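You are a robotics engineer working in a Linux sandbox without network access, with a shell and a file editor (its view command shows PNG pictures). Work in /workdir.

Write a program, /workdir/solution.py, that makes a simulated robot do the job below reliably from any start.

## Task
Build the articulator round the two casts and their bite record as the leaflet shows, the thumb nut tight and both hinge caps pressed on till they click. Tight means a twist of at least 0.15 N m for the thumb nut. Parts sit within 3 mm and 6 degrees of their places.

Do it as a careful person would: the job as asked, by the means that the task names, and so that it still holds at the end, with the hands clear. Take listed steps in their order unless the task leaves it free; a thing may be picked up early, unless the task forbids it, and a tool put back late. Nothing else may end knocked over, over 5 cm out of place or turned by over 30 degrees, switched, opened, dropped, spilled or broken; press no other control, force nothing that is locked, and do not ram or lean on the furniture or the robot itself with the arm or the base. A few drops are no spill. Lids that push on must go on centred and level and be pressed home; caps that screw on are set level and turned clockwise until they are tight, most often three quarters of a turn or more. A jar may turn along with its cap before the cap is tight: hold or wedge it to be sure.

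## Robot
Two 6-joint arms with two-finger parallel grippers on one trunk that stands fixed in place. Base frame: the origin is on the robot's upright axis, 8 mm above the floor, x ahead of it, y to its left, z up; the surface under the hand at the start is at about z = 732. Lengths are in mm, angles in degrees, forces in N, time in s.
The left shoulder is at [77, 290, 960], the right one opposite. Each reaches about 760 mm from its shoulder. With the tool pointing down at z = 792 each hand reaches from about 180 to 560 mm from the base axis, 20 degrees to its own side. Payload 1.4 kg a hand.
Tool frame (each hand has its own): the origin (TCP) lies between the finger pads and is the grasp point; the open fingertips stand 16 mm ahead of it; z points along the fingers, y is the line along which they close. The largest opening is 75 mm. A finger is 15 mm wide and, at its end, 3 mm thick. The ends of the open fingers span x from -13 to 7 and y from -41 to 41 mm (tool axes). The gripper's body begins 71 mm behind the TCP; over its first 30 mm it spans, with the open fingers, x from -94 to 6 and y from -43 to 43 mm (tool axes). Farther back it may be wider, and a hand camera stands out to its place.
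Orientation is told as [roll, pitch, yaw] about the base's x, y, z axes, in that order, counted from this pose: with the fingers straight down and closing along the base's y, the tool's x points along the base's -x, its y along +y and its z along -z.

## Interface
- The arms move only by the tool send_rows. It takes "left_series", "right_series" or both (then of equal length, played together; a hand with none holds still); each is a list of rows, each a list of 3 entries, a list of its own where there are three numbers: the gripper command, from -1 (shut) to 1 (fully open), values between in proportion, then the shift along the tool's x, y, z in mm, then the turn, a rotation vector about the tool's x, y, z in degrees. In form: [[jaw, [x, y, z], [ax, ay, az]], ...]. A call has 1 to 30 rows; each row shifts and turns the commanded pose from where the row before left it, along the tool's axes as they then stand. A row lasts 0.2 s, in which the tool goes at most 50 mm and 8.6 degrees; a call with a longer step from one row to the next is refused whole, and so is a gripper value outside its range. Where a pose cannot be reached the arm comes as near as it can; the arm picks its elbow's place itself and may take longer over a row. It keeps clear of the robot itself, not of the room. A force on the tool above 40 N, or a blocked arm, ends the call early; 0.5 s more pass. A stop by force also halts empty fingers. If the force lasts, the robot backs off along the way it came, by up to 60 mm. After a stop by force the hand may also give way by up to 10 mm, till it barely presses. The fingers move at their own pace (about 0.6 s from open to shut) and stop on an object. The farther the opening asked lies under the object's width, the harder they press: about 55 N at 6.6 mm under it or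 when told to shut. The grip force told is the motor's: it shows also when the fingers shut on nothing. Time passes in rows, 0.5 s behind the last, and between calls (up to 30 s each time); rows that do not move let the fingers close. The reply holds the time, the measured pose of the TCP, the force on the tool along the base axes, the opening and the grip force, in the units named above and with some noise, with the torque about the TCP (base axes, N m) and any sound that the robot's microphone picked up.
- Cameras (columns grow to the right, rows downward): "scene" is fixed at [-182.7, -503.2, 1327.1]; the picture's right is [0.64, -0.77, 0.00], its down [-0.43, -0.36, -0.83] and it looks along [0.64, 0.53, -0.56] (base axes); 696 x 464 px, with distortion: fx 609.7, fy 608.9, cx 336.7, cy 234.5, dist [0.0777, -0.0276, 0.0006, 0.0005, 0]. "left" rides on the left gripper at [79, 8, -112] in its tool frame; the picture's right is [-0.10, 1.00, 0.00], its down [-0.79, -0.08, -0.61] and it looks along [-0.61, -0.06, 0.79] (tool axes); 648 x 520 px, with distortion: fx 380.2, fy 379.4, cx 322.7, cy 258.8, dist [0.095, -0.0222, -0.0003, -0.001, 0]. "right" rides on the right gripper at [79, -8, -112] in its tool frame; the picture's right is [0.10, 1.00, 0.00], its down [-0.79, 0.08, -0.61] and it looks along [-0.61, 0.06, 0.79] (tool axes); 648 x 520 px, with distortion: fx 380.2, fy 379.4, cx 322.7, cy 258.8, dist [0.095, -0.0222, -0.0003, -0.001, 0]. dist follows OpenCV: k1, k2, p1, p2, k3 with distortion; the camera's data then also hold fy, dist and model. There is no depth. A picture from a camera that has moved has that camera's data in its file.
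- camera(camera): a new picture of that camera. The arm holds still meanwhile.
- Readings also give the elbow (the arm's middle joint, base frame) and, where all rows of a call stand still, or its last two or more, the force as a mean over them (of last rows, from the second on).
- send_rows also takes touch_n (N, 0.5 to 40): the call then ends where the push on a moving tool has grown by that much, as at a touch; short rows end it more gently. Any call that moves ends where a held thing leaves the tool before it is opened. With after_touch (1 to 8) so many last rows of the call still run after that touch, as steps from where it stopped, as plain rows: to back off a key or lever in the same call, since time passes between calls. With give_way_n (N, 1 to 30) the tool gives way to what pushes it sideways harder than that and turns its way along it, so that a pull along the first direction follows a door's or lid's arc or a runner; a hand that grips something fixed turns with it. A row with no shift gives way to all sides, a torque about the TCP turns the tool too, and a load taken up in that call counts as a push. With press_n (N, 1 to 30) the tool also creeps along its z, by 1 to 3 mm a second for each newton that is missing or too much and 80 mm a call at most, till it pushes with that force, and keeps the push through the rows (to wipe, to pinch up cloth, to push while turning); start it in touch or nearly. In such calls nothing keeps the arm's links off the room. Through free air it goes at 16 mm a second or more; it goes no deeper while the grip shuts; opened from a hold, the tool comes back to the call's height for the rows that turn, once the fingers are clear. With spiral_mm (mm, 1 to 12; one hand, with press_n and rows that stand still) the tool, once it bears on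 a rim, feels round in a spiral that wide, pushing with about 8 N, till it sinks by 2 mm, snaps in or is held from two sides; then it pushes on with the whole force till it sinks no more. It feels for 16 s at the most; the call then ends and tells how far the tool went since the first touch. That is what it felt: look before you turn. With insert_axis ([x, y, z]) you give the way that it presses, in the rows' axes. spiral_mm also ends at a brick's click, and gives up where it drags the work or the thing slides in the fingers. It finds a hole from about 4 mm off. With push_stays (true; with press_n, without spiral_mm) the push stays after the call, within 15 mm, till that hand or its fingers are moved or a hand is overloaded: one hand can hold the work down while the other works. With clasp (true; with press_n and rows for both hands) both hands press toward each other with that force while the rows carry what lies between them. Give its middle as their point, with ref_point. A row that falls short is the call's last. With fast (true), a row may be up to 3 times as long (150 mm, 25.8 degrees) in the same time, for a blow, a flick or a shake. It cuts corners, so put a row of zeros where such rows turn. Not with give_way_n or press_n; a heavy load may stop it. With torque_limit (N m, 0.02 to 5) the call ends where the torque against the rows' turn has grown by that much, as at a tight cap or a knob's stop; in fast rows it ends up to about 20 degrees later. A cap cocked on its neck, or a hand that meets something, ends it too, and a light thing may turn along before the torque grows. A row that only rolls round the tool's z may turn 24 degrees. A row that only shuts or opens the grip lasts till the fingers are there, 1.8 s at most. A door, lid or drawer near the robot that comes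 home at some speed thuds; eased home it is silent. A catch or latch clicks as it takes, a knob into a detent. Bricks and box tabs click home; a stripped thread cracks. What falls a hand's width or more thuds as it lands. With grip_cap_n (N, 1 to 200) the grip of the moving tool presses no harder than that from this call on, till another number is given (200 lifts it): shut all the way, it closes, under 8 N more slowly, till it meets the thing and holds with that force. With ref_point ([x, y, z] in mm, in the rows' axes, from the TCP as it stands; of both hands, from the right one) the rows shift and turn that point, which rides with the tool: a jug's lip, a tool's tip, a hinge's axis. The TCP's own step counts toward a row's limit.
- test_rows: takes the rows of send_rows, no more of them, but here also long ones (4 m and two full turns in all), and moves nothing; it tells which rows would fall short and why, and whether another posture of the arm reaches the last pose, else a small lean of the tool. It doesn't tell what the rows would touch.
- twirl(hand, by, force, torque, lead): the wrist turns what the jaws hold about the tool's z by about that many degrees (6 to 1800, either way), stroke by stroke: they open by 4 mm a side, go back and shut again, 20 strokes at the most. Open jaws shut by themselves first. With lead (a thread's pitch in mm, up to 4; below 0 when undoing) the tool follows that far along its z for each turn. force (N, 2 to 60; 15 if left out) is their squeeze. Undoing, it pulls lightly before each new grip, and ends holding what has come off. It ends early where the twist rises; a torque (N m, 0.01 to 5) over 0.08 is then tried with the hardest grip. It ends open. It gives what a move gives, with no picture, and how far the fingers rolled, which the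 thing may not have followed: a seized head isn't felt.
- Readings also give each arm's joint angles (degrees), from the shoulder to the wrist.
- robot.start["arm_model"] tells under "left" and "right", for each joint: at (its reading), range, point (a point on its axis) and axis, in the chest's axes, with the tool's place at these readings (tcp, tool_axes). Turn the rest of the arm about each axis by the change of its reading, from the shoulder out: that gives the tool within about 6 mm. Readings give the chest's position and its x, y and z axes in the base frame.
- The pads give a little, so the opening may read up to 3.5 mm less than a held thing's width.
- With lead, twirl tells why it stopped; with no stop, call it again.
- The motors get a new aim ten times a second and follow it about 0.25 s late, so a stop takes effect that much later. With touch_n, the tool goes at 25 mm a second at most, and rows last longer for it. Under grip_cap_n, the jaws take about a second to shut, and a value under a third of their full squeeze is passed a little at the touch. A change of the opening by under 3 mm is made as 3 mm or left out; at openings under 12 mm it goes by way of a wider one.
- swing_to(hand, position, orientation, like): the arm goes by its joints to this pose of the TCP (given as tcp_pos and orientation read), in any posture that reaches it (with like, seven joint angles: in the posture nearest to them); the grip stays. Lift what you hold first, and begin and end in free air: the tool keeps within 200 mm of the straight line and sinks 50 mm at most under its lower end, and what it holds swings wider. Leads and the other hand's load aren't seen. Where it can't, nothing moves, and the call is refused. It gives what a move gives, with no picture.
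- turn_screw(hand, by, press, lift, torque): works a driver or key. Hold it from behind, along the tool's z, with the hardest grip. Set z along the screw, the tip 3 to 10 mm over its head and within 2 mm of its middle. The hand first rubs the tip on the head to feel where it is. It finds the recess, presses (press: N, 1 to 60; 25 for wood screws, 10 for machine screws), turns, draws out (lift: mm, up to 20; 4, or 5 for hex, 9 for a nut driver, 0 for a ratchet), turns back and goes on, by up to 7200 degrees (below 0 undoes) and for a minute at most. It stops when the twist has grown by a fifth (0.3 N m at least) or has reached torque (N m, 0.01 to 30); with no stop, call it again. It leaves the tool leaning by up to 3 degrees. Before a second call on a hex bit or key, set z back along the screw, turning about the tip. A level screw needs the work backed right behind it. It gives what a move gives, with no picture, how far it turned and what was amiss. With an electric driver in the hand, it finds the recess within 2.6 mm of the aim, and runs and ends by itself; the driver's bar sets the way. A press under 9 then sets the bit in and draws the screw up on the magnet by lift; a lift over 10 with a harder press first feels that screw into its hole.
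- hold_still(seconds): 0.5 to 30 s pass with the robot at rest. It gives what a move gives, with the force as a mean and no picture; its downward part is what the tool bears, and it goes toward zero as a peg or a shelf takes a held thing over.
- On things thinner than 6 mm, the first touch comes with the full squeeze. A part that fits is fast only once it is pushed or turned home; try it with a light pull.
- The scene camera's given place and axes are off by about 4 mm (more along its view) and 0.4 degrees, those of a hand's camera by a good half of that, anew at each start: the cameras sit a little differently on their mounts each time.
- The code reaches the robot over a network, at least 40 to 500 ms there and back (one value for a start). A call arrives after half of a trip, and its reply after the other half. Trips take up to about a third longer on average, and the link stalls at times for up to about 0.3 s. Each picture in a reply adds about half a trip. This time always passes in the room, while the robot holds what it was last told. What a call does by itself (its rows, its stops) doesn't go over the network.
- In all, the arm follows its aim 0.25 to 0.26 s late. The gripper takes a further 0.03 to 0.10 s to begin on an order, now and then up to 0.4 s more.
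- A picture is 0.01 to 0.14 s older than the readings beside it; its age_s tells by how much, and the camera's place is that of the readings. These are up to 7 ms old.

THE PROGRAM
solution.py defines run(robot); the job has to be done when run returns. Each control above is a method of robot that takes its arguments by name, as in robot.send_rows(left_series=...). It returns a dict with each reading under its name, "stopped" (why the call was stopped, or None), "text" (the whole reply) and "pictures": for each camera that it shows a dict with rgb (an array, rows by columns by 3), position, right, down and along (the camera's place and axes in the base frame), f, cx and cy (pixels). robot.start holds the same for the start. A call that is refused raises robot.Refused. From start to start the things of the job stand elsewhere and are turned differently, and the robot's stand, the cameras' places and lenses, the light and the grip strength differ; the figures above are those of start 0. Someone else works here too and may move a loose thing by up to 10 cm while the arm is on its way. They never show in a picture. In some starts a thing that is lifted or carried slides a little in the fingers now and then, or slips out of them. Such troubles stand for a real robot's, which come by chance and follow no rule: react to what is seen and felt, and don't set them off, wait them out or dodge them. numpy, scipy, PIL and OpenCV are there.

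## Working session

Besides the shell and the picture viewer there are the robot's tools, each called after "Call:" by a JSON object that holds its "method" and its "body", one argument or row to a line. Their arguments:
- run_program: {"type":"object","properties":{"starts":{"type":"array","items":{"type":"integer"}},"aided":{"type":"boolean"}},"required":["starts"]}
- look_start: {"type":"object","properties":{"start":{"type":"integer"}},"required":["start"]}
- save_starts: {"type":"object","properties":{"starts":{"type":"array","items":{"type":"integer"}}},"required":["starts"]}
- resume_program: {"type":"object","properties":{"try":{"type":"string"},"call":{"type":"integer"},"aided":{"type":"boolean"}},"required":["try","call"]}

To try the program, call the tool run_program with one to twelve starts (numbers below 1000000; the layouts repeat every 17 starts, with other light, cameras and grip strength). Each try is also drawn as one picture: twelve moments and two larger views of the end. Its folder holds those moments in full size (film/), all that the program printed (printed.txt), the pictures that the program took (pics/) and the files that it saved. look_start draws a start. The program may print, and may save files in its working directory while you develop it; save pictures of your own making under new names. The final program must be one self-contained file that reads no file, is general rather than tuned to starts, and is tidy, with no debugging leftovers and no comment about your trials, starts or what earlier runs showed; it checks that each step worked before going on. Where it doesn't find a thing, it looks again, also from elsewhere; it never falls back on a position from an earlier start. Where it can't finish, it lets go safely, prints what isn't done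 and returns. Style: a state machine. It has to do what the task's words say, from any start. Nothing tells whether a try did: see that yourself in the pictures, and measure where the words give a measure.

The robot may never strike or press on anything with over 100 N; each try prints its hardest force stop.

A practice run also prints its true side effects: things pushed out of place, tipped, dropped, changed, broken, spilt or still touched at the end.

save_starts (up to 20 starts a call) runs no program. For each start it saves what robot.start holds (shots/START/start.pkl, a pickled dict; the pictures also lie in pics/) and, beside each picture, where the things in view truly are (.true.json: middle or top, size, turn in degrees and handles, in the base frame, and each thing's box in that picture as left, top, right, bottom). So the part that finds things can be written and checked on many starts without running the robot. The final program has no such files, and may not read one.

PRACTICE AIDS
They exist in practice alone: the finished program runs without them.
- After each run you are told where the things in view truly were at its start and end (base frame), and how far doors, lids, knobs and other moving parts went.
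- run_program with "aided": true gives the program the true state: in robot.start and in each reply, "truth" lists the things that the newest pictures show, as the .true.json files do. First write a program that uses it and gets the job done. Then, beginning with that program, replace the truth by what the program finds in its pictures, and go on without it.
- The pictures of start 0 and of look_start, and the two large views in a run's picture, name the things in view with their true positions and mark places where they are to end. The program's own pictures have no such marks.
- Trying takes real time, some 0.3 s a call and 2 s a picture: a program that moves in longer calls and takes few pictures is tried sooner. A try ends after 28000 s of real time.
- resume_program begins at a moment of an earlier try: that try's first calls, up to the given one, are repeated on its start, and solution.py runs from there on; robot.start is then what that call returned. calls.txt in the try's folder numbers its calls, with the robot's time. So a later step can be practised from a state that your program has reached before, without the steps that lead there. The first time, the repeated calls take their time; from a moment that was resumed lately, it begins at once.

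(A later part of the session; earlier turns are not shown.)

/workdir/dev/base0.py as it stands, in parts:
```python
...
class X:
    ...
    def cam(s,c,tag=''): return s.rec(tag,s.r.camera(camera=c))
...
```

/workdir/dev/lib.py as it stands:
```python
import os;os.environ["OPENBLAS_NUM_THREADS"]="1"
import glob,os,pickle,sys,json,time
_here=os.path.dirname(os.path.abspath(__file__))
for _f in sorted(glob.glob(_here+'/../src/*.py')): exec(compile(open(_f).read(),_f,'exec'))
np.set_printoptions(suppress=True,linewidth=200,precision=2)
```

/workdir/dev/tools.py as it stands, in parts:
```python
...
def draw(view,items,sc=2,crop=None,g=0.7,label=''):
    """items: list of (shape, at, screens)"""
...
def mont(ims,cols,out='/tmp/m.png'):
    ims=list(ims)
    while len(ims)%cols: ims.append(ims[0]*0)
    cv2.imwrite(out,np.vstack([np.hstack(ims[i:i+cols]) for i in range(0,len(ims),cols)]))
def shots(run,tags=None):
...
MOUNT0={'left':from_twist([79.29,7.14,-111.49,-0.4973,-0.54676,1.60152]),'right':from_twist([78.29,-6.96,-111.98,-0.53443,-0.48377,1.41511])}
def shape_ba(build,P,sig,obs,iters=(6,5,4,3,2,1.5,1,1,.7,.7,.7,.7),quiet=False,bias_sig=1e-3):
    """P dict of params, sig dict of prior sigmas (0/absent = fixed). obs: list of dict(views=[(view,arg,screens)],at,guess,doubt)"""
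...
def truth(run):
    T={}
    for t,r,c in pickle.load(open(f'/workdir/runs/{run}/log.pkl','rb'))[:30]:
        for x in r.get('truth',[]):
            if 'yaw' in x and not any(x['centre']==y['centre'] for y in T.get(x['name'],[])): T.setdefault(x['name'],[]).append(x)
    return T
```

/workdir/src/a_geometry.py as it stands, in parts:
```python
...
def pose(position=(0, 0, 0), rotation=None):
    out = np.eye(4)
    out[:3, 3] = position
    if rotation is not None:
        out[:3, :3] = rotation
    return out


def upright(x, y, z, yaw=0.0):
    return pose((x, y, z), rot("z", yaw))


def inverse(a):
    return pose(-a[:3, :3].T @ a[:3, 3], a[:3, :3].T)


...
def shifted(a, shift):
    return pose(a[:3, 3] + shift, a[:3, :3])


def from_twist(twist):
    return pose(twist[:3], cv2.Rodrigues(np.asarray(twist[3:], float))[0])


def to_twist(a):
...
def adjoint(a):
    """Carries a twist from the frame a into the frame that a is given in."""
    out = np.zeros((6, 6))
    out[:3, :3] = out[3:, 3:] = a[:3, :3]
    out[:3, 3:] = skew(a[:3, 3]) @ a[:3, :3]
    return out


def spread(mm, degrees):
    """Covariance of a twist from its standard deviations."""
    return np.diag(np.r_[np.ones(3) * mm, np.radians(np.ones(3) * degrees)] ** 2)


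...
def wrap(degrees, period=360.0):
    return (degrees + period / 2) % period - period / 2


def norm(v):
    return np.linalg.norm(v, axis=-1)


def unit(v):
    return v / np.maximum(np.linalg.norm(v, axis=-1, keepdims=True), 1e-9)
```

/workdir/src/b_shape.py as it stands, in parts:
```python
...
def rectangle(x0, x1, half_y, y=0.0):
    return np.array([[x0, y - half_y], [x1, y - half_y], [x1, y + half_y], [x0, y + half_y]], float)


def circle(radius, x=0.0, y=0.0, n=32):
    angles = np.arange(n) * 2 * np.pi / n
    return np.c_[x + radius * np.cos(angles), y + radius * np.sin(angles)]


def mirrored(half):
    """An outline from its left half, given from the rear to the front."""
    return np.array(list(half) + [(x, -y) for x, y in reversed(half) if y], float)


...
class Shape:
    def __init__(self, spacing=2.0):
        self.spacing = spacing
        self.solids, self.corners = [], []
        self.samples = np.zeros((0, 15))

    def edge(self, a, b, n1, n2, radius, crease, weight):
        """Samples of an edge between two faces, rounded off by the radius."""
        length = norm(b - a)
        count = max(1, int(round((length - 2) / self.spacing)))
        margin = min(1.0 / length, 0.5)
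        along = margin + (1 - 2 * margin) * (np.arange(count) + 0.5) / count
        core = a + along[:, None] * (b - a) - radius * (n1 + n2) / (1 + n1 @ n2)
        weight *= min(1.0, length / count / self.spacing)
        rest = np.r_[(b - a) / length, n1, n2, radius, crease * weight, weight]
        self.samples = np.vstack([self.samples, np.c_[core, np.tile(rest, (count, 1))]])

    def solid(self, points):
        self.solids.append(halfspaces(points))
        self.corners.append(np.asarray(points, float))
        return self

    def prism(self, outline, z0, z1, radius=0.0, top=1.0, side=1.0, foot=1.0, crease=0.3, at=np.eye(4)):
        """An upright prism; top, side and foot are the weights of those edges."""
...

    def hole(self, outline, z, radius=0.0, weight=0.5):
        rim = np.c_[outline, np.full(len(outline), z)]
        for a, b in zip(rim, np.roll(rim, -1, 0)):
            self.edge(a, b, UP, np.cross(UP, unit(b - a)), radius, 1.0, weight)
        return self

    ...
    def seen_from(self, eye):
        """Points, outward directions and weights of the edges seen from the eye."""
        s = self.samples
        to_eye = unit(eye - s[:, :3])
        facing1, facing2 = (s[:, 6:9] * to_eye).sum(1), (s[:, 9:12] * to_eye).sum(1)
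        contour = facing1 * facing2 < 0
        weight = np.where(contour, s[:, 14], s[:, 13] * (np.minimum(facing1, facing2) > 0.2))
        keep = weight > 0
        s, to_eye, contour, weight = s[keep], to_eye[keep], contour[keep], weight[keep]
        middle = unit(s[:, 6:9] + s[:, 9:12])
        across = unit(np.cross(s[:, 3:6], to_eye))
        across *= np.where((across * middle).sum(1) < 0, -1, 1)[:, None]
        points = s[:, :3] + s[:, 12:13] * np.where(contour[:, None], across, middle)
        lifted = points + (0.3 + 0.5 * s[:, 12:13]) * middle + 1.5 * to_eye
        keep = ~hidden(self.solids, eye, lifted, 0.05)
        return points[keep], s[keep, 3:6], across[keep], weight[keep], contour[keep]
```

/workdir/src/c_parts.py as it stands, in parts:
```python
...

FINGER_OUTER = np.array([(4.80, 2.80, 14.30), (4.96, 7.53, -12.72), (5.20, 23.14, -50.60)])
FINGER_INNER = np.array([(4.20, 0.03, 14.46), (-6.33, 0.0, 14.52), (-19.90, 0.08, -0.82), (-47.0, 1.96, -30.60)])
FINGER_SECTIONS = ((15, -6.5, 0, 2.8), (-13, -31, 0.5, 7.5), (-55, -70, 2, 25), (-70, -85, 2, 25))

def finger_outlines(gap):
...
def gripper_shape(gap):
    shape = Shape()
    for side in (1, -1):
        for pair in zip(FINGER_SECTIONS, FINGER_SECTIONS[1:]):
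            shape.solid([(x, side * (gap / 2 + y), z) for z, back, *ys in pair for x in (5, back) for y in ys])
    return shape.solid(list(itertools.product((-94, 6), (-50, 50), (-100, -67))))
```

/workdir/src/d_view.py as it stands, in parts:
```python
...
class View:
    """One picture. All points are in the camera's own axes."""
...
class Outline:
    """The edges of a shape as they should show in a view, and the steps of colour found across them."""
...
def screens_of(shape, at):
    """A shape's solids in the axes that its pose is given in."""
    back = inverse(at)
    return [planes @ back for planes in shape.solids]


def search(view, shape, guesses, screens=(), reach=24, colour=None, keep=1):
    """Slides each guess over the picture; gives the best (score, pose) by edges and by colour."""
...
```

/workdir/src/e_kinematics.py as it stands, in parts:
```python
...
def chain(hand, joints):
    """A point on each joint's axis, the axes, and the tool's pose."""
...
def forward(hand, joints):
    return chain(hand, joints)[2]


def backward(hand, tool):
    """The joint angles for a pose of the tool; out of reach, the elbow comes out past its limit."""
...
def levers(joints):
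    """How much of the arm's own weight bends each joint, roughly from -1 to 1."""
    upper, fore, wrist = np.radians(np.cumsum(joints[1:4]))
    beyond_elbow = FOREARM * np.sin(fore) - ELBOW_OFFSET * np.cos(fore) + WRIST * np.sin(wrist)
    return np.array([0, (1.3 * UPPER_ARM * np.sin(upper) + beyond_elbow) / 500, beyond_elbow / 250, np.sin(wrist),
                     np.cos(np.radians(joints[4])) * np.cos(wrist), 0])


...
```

```bash
cd /workdir
cat > src/f_belief.py <<'E'
# ---------------------------------------------------------------------------
# What is known: one Kalman filter over the arms' errors and all poses
# ---------------------------------------------------------------------------

class Belief:
    def __init__(self):
        self.slots, self.doubt = {}, np.zeros((0, 0))

    def loosen(self, node, doubt, keep=0.0):
        """Forgets what is known of a node but for the share keep, and adds the doubt."""
        if node not in self.slots:
            self.slots[node] = slice(len(self.doubt), len(self.doubt) + len(doubt))
            self.doubt = np.pad(self.doubt, (0, len(doubt)))
        slot = self.slots[node]
        self.doubt[slot] *= keep
        self.doubt[:, slot] *= keep
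        self.doubt[slot, slot] += doubt

    def relation(self, observer, node):
        """The node's pose in the observer's axes, and its slopes with respect to all errors."""
        slopes = np.zeros((6, len(self.doubt)))
        for sign, end in ((1, node), (-1, observer)):
            for link, slope in end.slopes():
                slopes[:, self.slots[link]] += sign * slope
        placed = node.placed
        return inverse(observer.placed) @ placed, adjoint(inverse(placed)) @ slopes

    def expect(self, observer, node):
        at, slopes = self.relation(observer, node)
        return at, slopes @ self.doubt @ slopes.T

    def learn(self, observer, node, at, information, pull=0.0, floor=0.0):
        total = np.zeros(len(self.doubt))
        for _ in range(2):
            expected, slopes = self.relation(observer, node)
            shared = self.doubt @ slopes.T
            gain = shared @ np.linalg.inv(np.eye(6) + information @ (slopes @ shared + floor))
            step = gain @ (information @ (to_twist(inverse(expected) @ at) + slopes @ total) + pull) - total
            for link, slot in self.slots.items():
                link.correct(step[slot])
            total += step
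        self.doubt -= gain @ information @ shared.T
        self.doubt = (self.doubt + self.doubt.T) / 2


class Node:
    """A pose that rides on a parent's pose."""

    def __init__(self, belief, parent, rest, doubt):
        self.belief = belief
        self.attach(parent, rest, doubt)

    def attach(self, parent, rest, doubt):
        self.parent, self.rest = parent, rest
        self.belief.loosen(self, doubt)

    @property
    def placed(self):
        return self.parent.placed @ self.rest if self.parent else self.rest

    def slopes(self):
        return [(self, adjoint(self.placed))] + (self.parent.slopes() if self.parent else [])

    def correct(self, step):
        self.rest = self.rest @ from_twist(step)


class Errors:
    def __init__(self, belief, values, deviations):
        self.values = np.array(values, float)
        belief.loosen(self, np.diag(np.square(deviations)))

    def correct(self, step):
        self.values += step


JOINT_OFFSET = (0.6, 0.6, 0.8, 2.5, 2.5, 3.0)
JOINT_SAG = np.array([0, 0.2, 0, 0.3, 0, 0])
JOINT_PLAY = np.array([0.12, 0.05, 0.02, 0.03, 0.08, 0.05])
JOINT_WOBBLE = np.array([0.07, 0.08, 0.1, 0.15, 0.15, 0.2])


class Linkage:
    """Where an arm's tool truly is, from the motors' readings."""

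    def __init__(self, belief, hand, joints):
        self.belief, self.hand, self.joints, self.play = belief, hand, joints, np.zeros(6)
        self.base = Errors(belief, np.zeros(3), np.full(3, 8.0))
        self.offset = Errors(belief, np.zeros(6), JOINT_OFFSET)
        self.sag = Errors(belief, JOINT_SAG, np.full(6, 0.3))
        self.wobble = Errors(belief, np.zeros(6), JOINT_WOBBLE)

    def follow(self, joints):
        step = joints - self.joints
        self.joints, self.play = joints, np.clip(self.play - step, -JOINT_PLAY, JOINT_PLAY)
        keep = 0.97 * np.exp(-np.abs(step).sum() / 40)
        self.wobble.values *= keep
        self.belief.loosen(self.wobble, np.diag(JOINT_WOBBLE ** 2) * (1 - keep ** 2), keep)

    def error(self, joints):
        return self.offset.values + self.sag.values * levers(joints) + self.wobble.values + self.play

    def tool_at(self, joints):
        return shifted(forward(self.hand, joints + self.error(joints)), self.base.values)

    def joints_for(self, tool):
        joints = backward(self.hand, shifted(tool, -self.base.values))
        return joints - self.error(joints - self.offset.values)

    @property
    def placed(self):
        return self.tool_at(self.joints)

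    def twists(self, joints):
        """The tool's twist in the base's axes for a degree of each joint."""
        points, axes, _ = chain(self.hand, joints + self.error(joints))
        return np.radians(np.c_[np.cross(points + self.base.values, axes), axes].T)

    def slopes(self):
        twists = self.twists(self.joints)
        return [(self.base, np.eye(6, 3)), (self.offset, twists), (self.wobble, twists),
                (self.sag, twists * levers(self.joints))]


E
python3 - <<'E'
s=open('/workdir/src/b_shape.py').read()
s=s.replace("self.samples = np.zeros((0, 15))","self.samples = np.zeros((0, 16))")
s=s.replace("def edge(self, a, b, n1, n2, radius, crease, weight):\n        \"\"\"Samples of an edge between two faces, rounded off by the radius.\"\"\"","def edge(self, a, b, n1, n2, radius, crease, weight, sunk=0.0):\n        \"\"\"Samples of an edge between two faces, rounded off by the radius, perhaps sunk into a solid.\"\"\"")
s=s.replace("radius, crease * weight, weight]","radius, crease * weight, weight, sunk]")
s=s.replace("""    def hole(self, outline, z, radius=0.0, weight=0.5):
        rim = np.c_[outline, np.full(len(outline), z)]
        for a, b in zip(rim, np.roll(rim, -1, 0)):
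            self.edge(a, b, UP, np.cross(UP, unit(b - a)), radius, 1.0, weight)""","""    def hole(self, outline, z, weight=0.5, sunk=0.0):
        rim = np.c_[outline, np.full(len(outline), z - sunk)]
        for a, b in zip(rim, np.roll(rim, -1, 0)):
            self.edge(a, b, UP, np.cross(UP, unit(b - a)), 0.0, 1.0, weight, sunk)""")
s=s.replace("+ 1.5 * to_eye\n","+ 1.5 * to_eye + s[:, 15:] * UP\n")
open('/workdir/src/b_shape.py','w').write(s)
s=open('/workdir/src/c_parts.py').read()
s=s.replace("FINGER_OUTER = np.array([(4.80, 2.80, 14.30), (4.96, 7.53, -12.72), (5.20, 23.14, -50.60)])","FINGER_OUTER = np.array([(6.0, 2.8, 14.3), (6.16, 7.53, -12.72), (6.4, 23.14, -50.6)])")
s=s.replace("FINGER_INNER = np.array([(4.20, 0.03, 14.46), (-6.33, 0.0, 14.52), (-19.90, 0.08, -0.82), (-47.0, 1.96, -30.60)])","FINGER_INNER = np.array([(5.4, 0.03, 14.46), (-5.13, 0.0, 14.52), (-18.7, 0.08, -0.82), (-45.8, 1.96, -30.6)])")
s=s.replace("((15, -6.5, 0, 2.8), (-13, -31, 0.5, 7.5), (-55, -70, 2, 25), (-70, -85, 2, 25))","((15, -5.3, 0, 2.8), (-13, -30, 0.5, 7.5), (-55, -69, 2, 25), (-70, -84, 2, 25))").replace("for x in (5, back)","for x in (6.2, back)")
open('/workdir/src/c_parts.py','w').write(s)
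E
cd dev; cat > calib.py <<'E'
from tools import *
def frame_build(P,_=None):
    s=Shape(3);r=P['r']
    s.prism(rectangle(P['bx'],84,74),P['z0'],28,r,foot=.7).prism(rectangle(P['mx'],P['bx']+1,P['my']),P['z0'],P['mz'],r,foot=.7).prism(rectangle(-84,P['mx']+1,P['ny']),P['z0'],P['nz'],r,foot=.7)
    s.hole(rectangle(P['px']-P['pl'],P['px']+P['pl'],P['pw']),P['hz']+3,.3,3).hole(circle(P['tr'],P['tx']),P['hz']+3,.3,3)
    for sg in(1,-1): s.hole(rectangle(P['sx']-P['sl'],P['sx']+P['sl'],P['sw'],sg*P['sy']),P['sz']+3,.3,3)
    return s
class Rig:
    def __init__(s,tz):
        s.B=B=Belief();s.table=Node(B,None,pose((0,0,tz)),spread([0,0,.3],0));s.link={};s.tool={};s.cam={}
        for h in SIDE:
            s.link[h]=Linkage(B,h,np.zeros(6));s.tool[h]=Node(B,s.link[h],np.eye(4),spread(.5,.1));s.cam[h]=Node(B,s.tool[h],MOUNT0[h],spread(2.3,.25))
    def at(s,v): s.link[v.h].follow(backward(v.h,v.tool));v.mount=s.cam[v.h].rest;v.scr=screens_of(gripper_shape(round(v.gap)),inverse(v.mount));v.cam=s.cam[v.h].placed
def calibrate(run,verbose=False):
    t=truth(run)['articulator frame'][0];R=Rig(t['foot_top_z'][0]);B=R.B;S=frame_build(json.load(open('frameP.json')))
    R.frame=Node(B,R.table,upright(*t['centre'][:2],0,t['yaw']+90),spread([.3,.3,0],[0,0,.3]))
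    for v in shots(run,['fing']):
        if v.gap>30:
            f=Fit(v,finger_outlines(v.gap),*B.expect(R.cam[v.h],R.tool[v.h]),(),20);B.learn(R.cam[v.h],R.tool[v.h],f.at,f.information,f.pull)
    R.obs=[]
    for v in shots(run,['cal']):
        R.at(v);g,C=B.expect(R.cam[v.h],R.frame);g0=g;F=spread(.2,.08)
        if np.sqrt(np.diag(C)[:3].max())>2:
            L=v.image.mean(2);f=search(v,S,[from_twist([0,0,0,0,0,a])@g for a in(-.06,0,.06)],v.scr,70,(L<0.45*np.percentile(L[:200],70)).astype(np.float32));del v.edge_maps
            if not f or f[0][0]<.5: continue
            f=Fit(v,S,f[0][1],spread(15,4),v.scr,10)
        else: f=Fit(v,S,g,C+F,v.scr,8)
        e=to_twist(inverse(g0)@f.at)
        if verbose: print(v.h[0],'%.2f %.2f'%(f.score,f.seen),e*[1,1,1,57,57,57],'%.1f'%(e@np.linalg.solve(C+F,e)))
        if f.score>.6: B.learn(R.cam[v.h],R.frame,f.at,f.information,f.pull,F);R.obs.append((v,f))
    return R
if __name__=='__main__':
    R=calibrate(sys.argv[1],True)
    for h in SIDE: print(R.link[h].base.values,R.link[h].offset.values,R.link[h].sag.values,to_twist(R.tool[h].rest),to_twist(inverse(MOUNT0[h])@R.cam[h].rest))
E
time python3 calib.py 007_start4 | awk 'NR<14 || NR%4==0 || length>80'
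```

```text
l 0.82 0.80 [-3.57  9.85 -7.37  1.41  1.94  1.12] 2.5
l 0.92 1.00 [-2.34 -0.59  1.96 -0.15  0.62 -0.15] 3.5
l 0.84 1.00 [-0.48 -0.12 -1.17  0.11  0.18  0.1 ] 1.1
l 0.89 0.97 [ 0.4   0.23 -0.25 -0.01 -0.02  0.03] 0.4
l 0.89 0.96 [-0.48 -1.34  0.18 -0.15  0.04 -0.15] 7.3
l 0.90 0.97 [-0.14 -0.16  0.05  0.08 -0.04 -0.23] 2.3
l 0.88 0.92 [-0.89  0.58 -0.77  0.07  0.1   0.  ] 0.6
l 0.95 1.00 [-0.2  -0.48  0.1  -0.    0.02 -0.09] 0.4
l 0.89 0.91 [-1.41  0.44  0.2   0.11  0.17 -0.18] 2.1
l 0.91 0.95 [-0.41 -0.35 -0.3   0.05  0.   -0.17] 1.1
l 0.88 0.94 [ 0.69  0.43 -0.15 -0.01 -0.05  0.19] 3.3
l 0.91 0.94 [-1.32  0.2   1.07  0.1   0.06 -0.06] 12.3
l 0.80 0.93 [ 0.05 -0.13 -0.16 -0.02 -0.   -0.07] 0.2
l 0.88 0.95 [ 0.23  0.33 -0.4  -0.04  0.02  0.12] 0.9
l 0.93 0.93 [-0.02  0.4  -0.44 -0.05  0.01  0.09] 1.0
l 0.76 0.97 [-0.85 -1.35  0.43 -0.04 -0.11 -0.25] 13.2
r 0.85 0.93 [ 0.09  0.58  1.1   0.17 -0.09  0.09] 1.3
r 0.77 0.98 [ 0.83  0.   -0.02  0.02 -0.09 -0.09] 0.8
r 0.84 0.93 [ 0.74  0.81  1.39  0.1  -0.24 -0.04] 4.5
r 0.81 0.95 [-0.8   0.67 -0.42 -0.06 -0.01  0.21] 2.0
r 0.88 0.95 [-0.37  0.99  1.26  0.13  0.03 -0.03] 2.6
r 0.83 1.00 [ 0.54 -0.28  0.16  0.01 -0.1  -0.13] 1.7
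[-11.94   1.83   2.56] [-0.11 -0.06 -0.19 -2.66 -0.48 -1.06] [ 0.    0.46  0.01  0.48 -0.12  0.  ] [ 0.24 -0.07 -0.29 -0.   -0.    0.  ] [0.24 0.23 3.74 0.   0.   0.  ]
[5.62 2.1  1.05] [-0.15  0.29 -0.41  2.21  0.42 -0.91] [ 0.    0.32 -0.05  0.33 -0.06  0.  ] [ 0.37 -0.05  0.07  0.    0.    0.  ] [-0.46 -0.48 -3.97  0.    0.    0.  ]
real	0m1.639s
user	0m1.448s
sys	0m0.184s
```

```bash
cd /workdir/dev; cat > fit_parts.py <<'E'
from calib import *
def hept(P): return mirrored([(P['xr'],P['yr']),(P['x1'],P['y1']),(P['x2'],P['y2']),(P['x3'],0)])
def upper(P,_=None):
    s=Shape().prism(hept(P),P['z0'],P['z1'],P['r'],crease=.5)
    s.prism(circle(P['sr'],P['sx'],0,16),P['z1']+10,P['sz'],0,foot=0,top=.5).prism(circle(P['dr'],P['dx'],0,16),P['dz']-1,P['dz'],0,foot=0,side=0,crease=1)
    return s
def lower(P,_=None):
    s=Shape().prism(hept(P),P['z0'],P['z1'],P['r'],crease=.5)
    arch=mirrored([(16,23),(0,20),(-14,15),(-21,7),(-23,0)])
    for a,b in zip(arch,arch[1:]): s.solid([(*(c+d),z) for c in(a,b) for z,r in((P['z1'],7),(40,5)) for d in circle(r,n=8)])
    return s
def rec_outline(P): return mirrored([(P['xr'],P['yr']),(P['x1'],P['y1']),(P['x2'],P['y2']),(P['x3'],P['y3']),(P['x4'],0)])
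def record(P,_=None): return Shape().prism(rec_outline(P),0,P['z1'],P['r'],crease=.5)
def plate(P,_=None): return Shape().prism(rectangle(-27,27,27),P['z0'],20,P['r']).hole(rectangle(-P['hl'],P['hl'],P['hw']),P['hz']+3,.3,3)
def table(P,_=None): return Shape().prism(circle(P['R']),P['z0'],22,P['r']).hole(circle(P['r1']),22,.3).hole(circle(P['r2']),P['hz']+5,.3,5)
def nut(P,_=None): return Shape().prism(circle(P['R']),P['z0'],P['z1'],P['r'],crease=0).hole(circle(P['r1'],n=16),P['z1'],1)
def cap(P,_=None): return Shape().prism(circle(P['R']),P['z0'],P['z1'],P['r'],crease=0)
ALONG_Y=pose((0,0,0),rot('x',-90))
def arm(P,_=None):
    s=Shape().prism(rectangle(-75,P['bx']+1,P['w']),P['z0'],P['z1'],P['r'],foot=.5,crease=.5).prism(rectangle(P['bx'],P['ex'],P['by']),P['bz0'],P['bz1'],P['r'],foot=.5,crease=.5)
    for a,b in((P['by'],P['ay']),(-P['ay'],-P['by'])): s.prism(circle(P['ar'],n=16),a,b,0,crease=0,at=pose((P['ax'],0,P['az']),rot('x',-90)))
    for k in '123': s.hole(circle(P['r'+k],P['h'+k],0,16),P['z1'],1)
    return s
def post(P,_=None):
    s=Shape().prism(rectangle(-P['a'],P['a'],P['b']),P['z0'],P['z1'],P['r'],crease=.5,foot=.3)
    A=np.arccos(P['g']/P['R']);t=np.linspace(-A,A,8);o=P['R']*np.c_[np.cos(t),np.sin(t)]
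    for sg in(1,-1): s.prism(o*sg,P['z1'],P['z2'],0,foot=0,top=.3,crease=.3)
    return s
def pin(P,_=None): return Shape().prism(circle(P['R']),P['z0'],114,P['r'],crease=0).prism(circle(P['sr'],n=16),28,P['z0']+1,0,top=0,foot=0,side=.5)
def stand(P,_=None):
    s=Shape(3).prism(rectangle(-P['a'],P['a'],75),P['z0'],30,P['r'])
    for y in(-50,0,50): s.solid([(x*(11 if y else 5),y+d*(9 if y else 5),z) for x in(-1,1) for d in(-1,1) for z in(30,124)])
    return s
PARTS={
'upper':('green upper cast',upper,dict(xr=28.5,yr=29,x1=0,y1=29,x2=-22,y2=16,x3=-28.5,z0=22,z1=36,r=1,sr=3,sx=2,sz=60,dr=3,dx=20,dz=41),dict(xr=.2,x3=.2)),
'lower':('yellow lower cast',lower,dict(xr=28.5,yr=29,x1=0,y1=29,x2=-22,y2=16,x3=-28.5,z0=8,z1=22,r=1),dict(xr=.2,x3=.2)),
'record':('bite record',record,dict(xr=24,yr=31.5,x1=0,y1=26,x2=-16,y2=17,x3=-22,y3=8,x4=-24,z1=11,r=.3),dict(xr=.2,x4=.3,z1=.5)),
'plate':('mounting plate',plate,dict(z0=8,r=1.5,hl=18,hw=14,hz=18),{}),
'table':('incisal table',table,dict(R=15,z0=8,r=.7,r1=7.5,r2=4.5,hz=19),dict(R=.05)),
'nut':('thumb nut',nut,dict(R=12,z0=0,z1=14,r=1,r1=3.2),dict(R=.05,z1=.01)),
'cap':('hinge cap',cap,dict(R=13.5,z0=0,z1=15,r=1),dict(R=.25,z0=.01)),
'arm':('articulator arm',arm,dict(bx=61,ex=75,w=12,z0=1,z1=11,r=.8,by=45,bz0=0,bz1=12,ay=67,ar=3.5,ax=68,az=6,r1=3.7,r2=3.7,r3=4.3,h1=30,h2=12,h3=-60),dict(ex=.1,bz1=.1)),
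'post':('fork post',post,dict(a=11,b=9,z0=20,z1=98,r=1,g=4,R=10,z2=113),dict(a=.1,b=.1,z0=.3)),
'pin':('incisal pin',pin,dict(R=9,z0=95,r=1,sr=3.5),dict(R=.1)),
'stand':('post stand',stand,dict(a=25,z0=0,r=1),{}),
}
def all_views():
    out=[]
    for run in('007_start0','007_start1','007_start4','007_start12'):
        R=calibrate(run);T=truth(run)
        for v,f in R.obs: v.cam=R.frame.placed@inverse(f.at);v.T=T;v.sd=(1.2,.3);out.append(v)
        if run=='007_start0':
            for v in shots('005_start0'):
                if v.tag not in('finger','leaf','start'): R.at(v);v.T=T;v.sd=(2,.5);out.append(v)
    return out
if __name__=='__main__':
  V=all_views();ims=[]
  PP=json.load(open('partsP.json')) if os.path.exists('partsP.json') else {}
  for key in sys.argv[1:]:
    name,build,P,sig=PARTS[key];P={k:v+.0123 for k,v in P.items()}
    if os.environ.get('AGAIN'): P={**P,**{k:v for k,v in PP[key].items() if k not in sig}}
    S=build(P);obs=[]
    for v in V:
        for t in v.T.get(name,[]):
            g=inverse(v.cam)@upright(*t['centre'][:2],t['foot_top_z'][0],t['yaw']+90)
            if norm(g[:3,3])>(330 if key in('arm','post','pin','stand') else 270): continue
            ol=Outline(v,S,g,v.scr,None)
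            if ol.weight[ol.contour].sum()<.7*ol.whole: continue
            f=search(v,S,[g],v.scr,10);del v.edge_maps
            obs.append(dict(views=[(v,None,v.scr)],at=f[0][1],guess=g,doubt=spread(v.sd[0],[v.sd[1]+2*(key=='pin')]*2+[v.sd[1]+.3])))
    obs=sorted(obs,key=lambda o:norm(o['guess'][:3,3]))[:14]
    print(key,end=': ');P=shape_ba(build,P,{'*':2.5,'r':.5,**sig},obs,iters=(4,3,2,1.5,1,1,.7,.7,.7));S=build(P);PP[key]=P
    print('   mean offset',np.mean([to_twist(inverse(o['guess'])@o['at']) for o in obs],0)*[1,1,1,57,57,57],'scores',np.array([Fit(o['views'][0][0],S,o['at'],o['doubt'],o['views'][0][2],3).score for o in obs]))
    W=dict(arm=360,stand=360,table=100,nut=100,cap=100).get(key,180)
    ims+=[draw(o['views'][0][0],[(S,o['at'],o['views'][0][2])],360/W,(W,W)) for o in obs[:5]]
  json.dump(PP,open('partsP.json','w'));mont(ims,5)
E
time python3 fit_parts.py upper lower record plate
```

```text
upper: xr=28.50(0.18), yr=28.98(0.16), x1=-0.03(0.41), y1=29.04(0.15), x2=-22.21(0.24), y2=19.17(0.20), x3=-28.51(0.18), z0=16.62(0.87), z1=36.10(0.83), r=0.34(0.30), sr=2.62(0.06), sx=1.02(0.20), sz=59.84(0.80), dr=2.97(0.09), dx=19.73(0.22), dz=42.71(0.81) bias -0.00(0.00) | med miss 0.37 inl 0.85 n 7
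   mean offset [-0.59  0.69 -0.34 -0.03 -0.12 -0.03] scores [0.69 0.68 0.75 0.6  0.58 0.69 0.72]
lower: xr=28.45(0.19), yr=28.79(0.29), x1=-1.27(0.56), y1=28.88(0.31), x2=-20.35(0.83), y2=19.55(0.51), x3=-28.49(0.20), z0=9.01(1.49), z1=24.23(1.39), r=0.74(0.45) bias -0.00(0.00) | med miss 0.20 inl 0.92 n 4
   mean offset [-1.58  1.25  0.51  0.06  0.08 -0.61] scores [0.95 0.88 0.89 0.81]
record: xr=24.00(0.18), yr=30.26(0.19), x1=0.99(0.54), y1=26.19(0.23), x2=-14.29(0.44), y2=18.05(0.33), x3=-21.55(0.95), y3=6.31(1.57), x4=-23.96(0.26), z1=10.98(0.21), r=0.24(0.34) bias 0.00(0.00) | med miss 0.18 inl 0.86 n 6
   mean offset [ 0.28 -1.66 -0.82  0.01 -0.08 -0.7 ] scores [0.77 0.75 0.74 0.84 0.84 0.71]
plate: z0=8.00(0.22), r=1.71(0.29), hl=18.69(0.12), hw=14.53(0.10), hz=18.19(0.15) bias -0.00(0.00) | med miss 0.19 inl 0.94 n 6
   mean offset [-2.42 -0.83 -1.51 -0.08  0.11 -0.42] scores [0.82 0.8  0.88 0.87 0.89 0.89]
real	0m9.450s
user	0m8.125s
sys	0m1.303s
```

View /tmp/m.png

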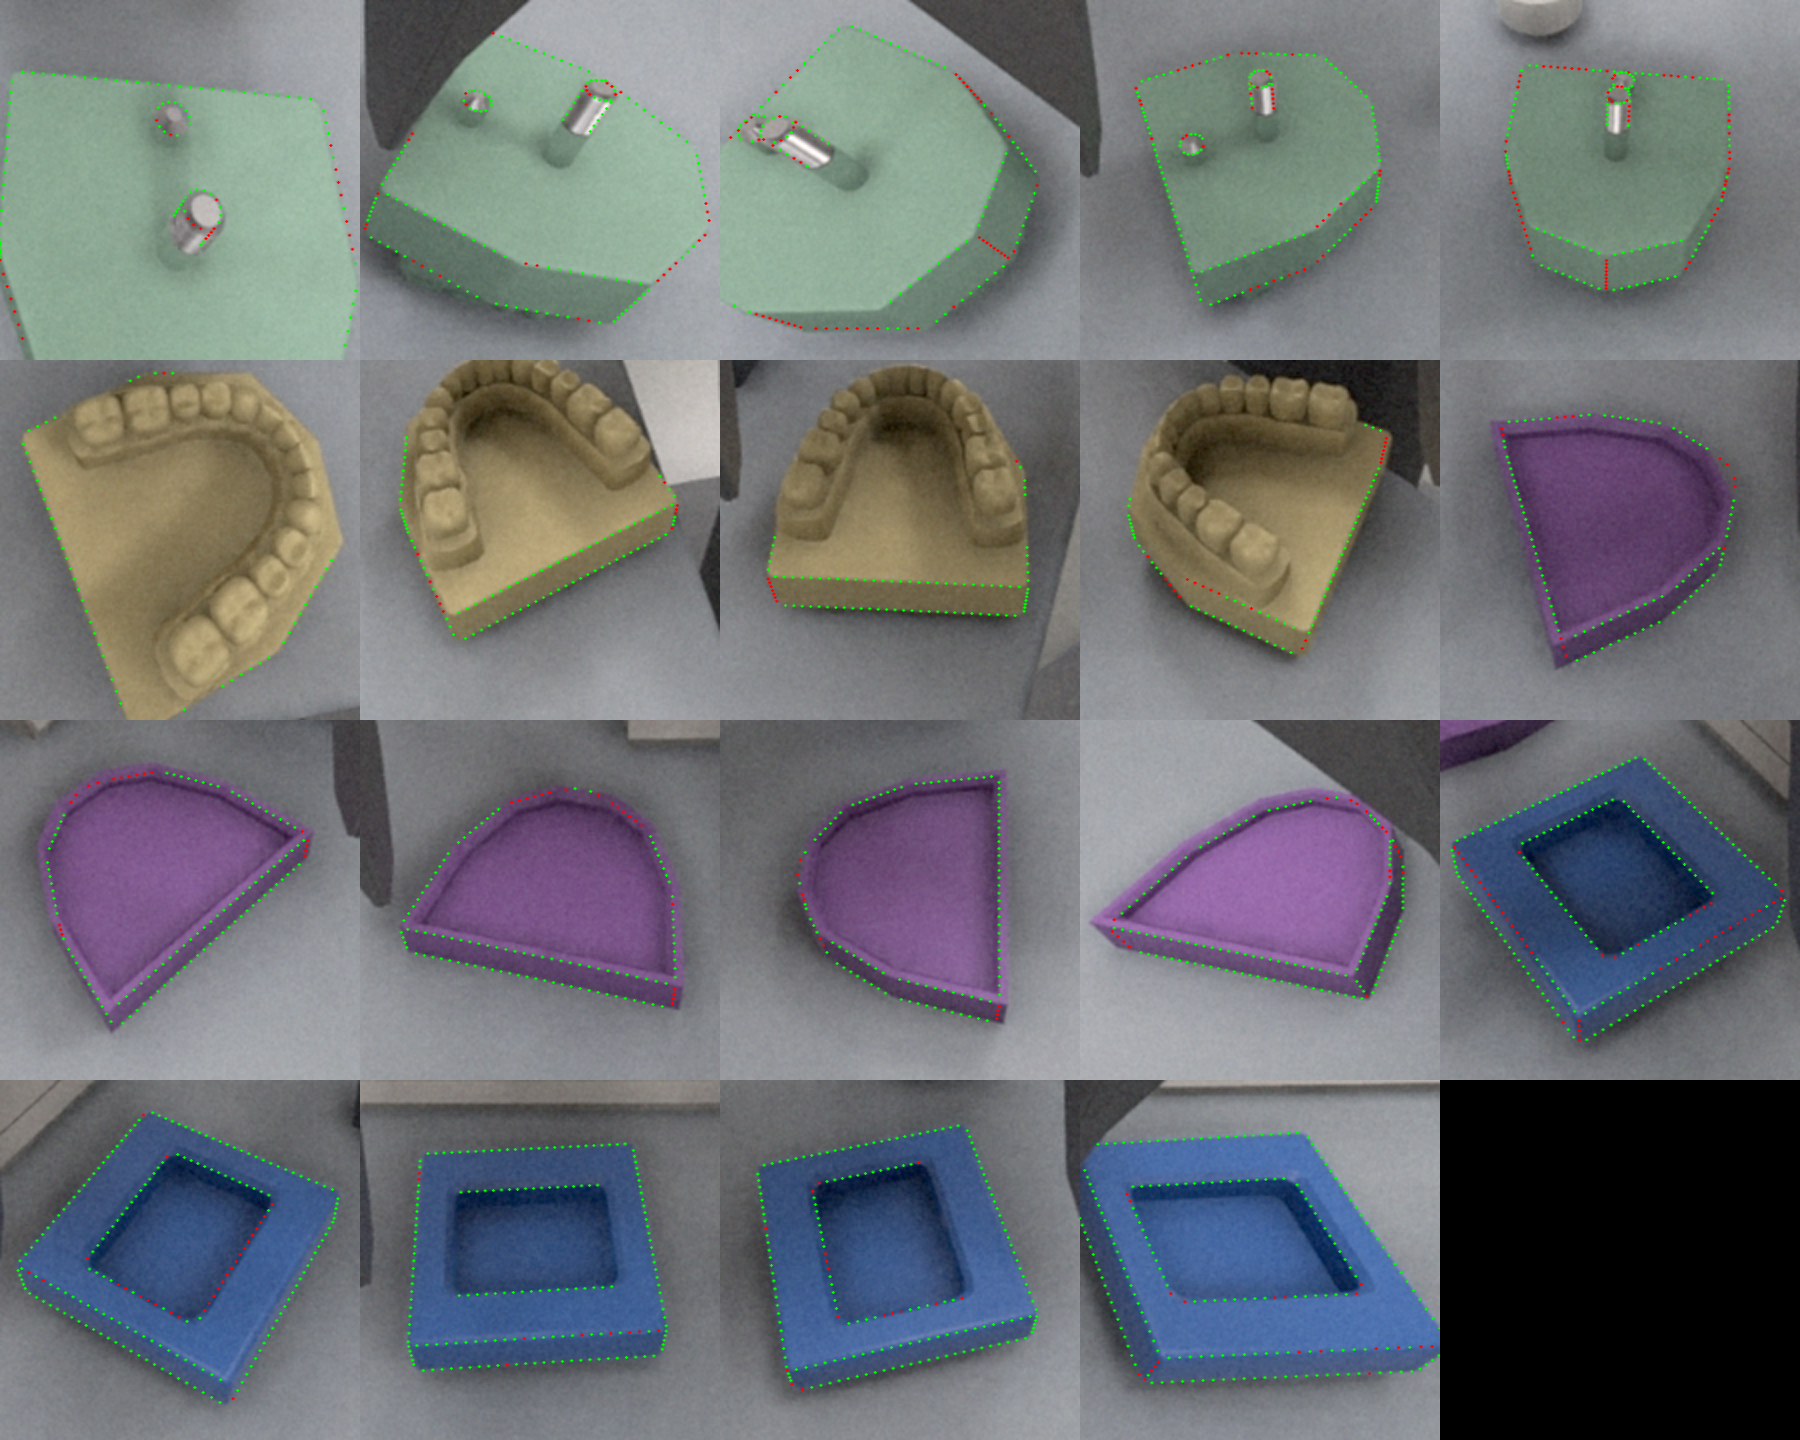

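```bash
cd /workdir/dev; python3 - <<'E'
from tools import *
import collections
St=collections.defaultdict(list);ims=[]
for n in range(17):
    st=pickle.load(open(f'../shots/{n}/start.pkl','rb'))
    for c,p in st['pictures'].items():
        v=View(p);T=json.load(open(f'../shots/{n}/pics/000_{c}.true.json'))['things']
        hsv=cv2.cvtColor(cv2.GaussianBlur(v.image,(0,0),1)/255,cv2.COLOR_RGB2HSV)
        if c=='left': ims.append(cv2.resize(v.rgb[::-1,::-1,::-1],None,fx=.46,fy=.46,interpolation=cv2.INTER_AREA))
        for t in T:
            if 'box' not in t: continue
            x0,y0,x1,y1=t['box'];b=hsv[max(y0,0):y1,max(x0,0):x1].reshape(-1,3)
            if len(b)<150: continue
            if t['name']=='incisal table': sel=b[b[:,2]>np.percentile(b[:,2],80)]; St['bench '+c].append(np.median(hsv[max(y0-20,0):y1+20,max(x0-20,0):x1+20].reshape(-1,3),0))
            else: sel=b[b[:,1]>np.percentile(b[:,1],70)]
            m=np.median(sel,0)
            if t['name']=='hinge cap': m[0]=np.median(wrap(sel[:,0]))
            if m[1]>.2 or (t['name']=='incisal table' and m[2]>.5): St[t['name']].append(m)
for k,a in St.items():
    a=np.array(a);print(k,len(a),'H',np.percentile(a[:,0],[10,25,50,75,90]).round(),'S',np.percentile(a[:,1],[10,50,90]),'V',np.percentile(a[:,2],[10,50,90]))
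mont(ims,6)
E
```

```text
bench scene 13 H [199. 200. 210. 220. 265.] S [0.02 0.06 0.12] V [0.47 0.58 0.65]
incisal table 29 H [ 26.  30.  35.  45. 107.] S [0.03 0.1  0.13] V [0.66 0.76 0.87]
mounting plate 36 H [219. 220. 220. 221. 222.] S [0.58 0.66 0.72] V [0.41 0.52 0.61]
yellow lower cast 33 H [40. 41. 42. 44. 46.] S [0.39 0.45 0.49] V [0.44 0.53 0.65]
bite record 33 H [275. 277. 283. 285. 290.] S [0.44 0.47 0.49] V [0.42 0.54 0.66]
green upper cast 24 H [120. 129. 134. 149. 152.] S [0.21 0.22 0.26] V [0.35 0.43 0.6 ]
incisal pin 24 H [26. 27. 29. 29. 31.] S [0.31 0.49 0.53] V [0.35 0.42 0.48]
hinge cap 56 H [1. 2. 3. 3. 4.] S [0.64 0.69 0.73] V [0.48 0.62 0.73]
thumb nut 29 H [37. 39. 40. 41. 42.] S [0.7  0.75 0.79] V [0.36 0.47 0.64]
articulator frame 1 H [214. 214. 214. 214. 214.] S [0.27 0.27 0.27] V [0.1 0.1 0.1]
post stand 27 H [28. 28. 29. 30. 32.] S [0.44 0.48 0.52] V [0.39 0.46 0.55]
bench left 15 H [178. 197. 215. 218. 239.] S [0.02 0.04 0.11] V [0.43 0.56 0.62]
bench right 1 H [18. 18. 18. 18. 18.] S [0.04 0.04 0.04] V [0.43 0.43 0.43]
fork post 45 H [25. 27. 28. 29. 31.] S [0.27 0.4  0.48] V [0.35 0.41 0.52]
disinfectant spray bottle 20 H [ 68. 114. 219. 220. 221.] S [0.27 0.55 0.63] V [0.32 0.44 0.55]
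disinfectant spray bottle trigger 9 H [29. 30. 31. 31. 32.] S [0.71 0.76 0.79] V [0.56 0.62 0.72]
model molar 3 H [30. 30. 30. 30. 31.] S [0.29 0.39 0.43] V [0.51 0.51 0.67]
model tongue 4 H [357. 357. 358. 358. 358.] S [0.59 0.6  0.61] V [0.61 0.66 0.81]
articulator leaflet 2 H [32. 32. 33. 34. 35.] S [0.22 0.22 0.22] V [0.43 0.48 0.53]
model incisor 2 H [30. 30. 30. 31. 31.] S [0.44 0.46 0.48] V [0.51 0.53 0.55]
model canine 2 H [32. 32. 32. 32. 32.] S [0.46 0.46 0.47] V [0.48 0.49 0.5 ]
```

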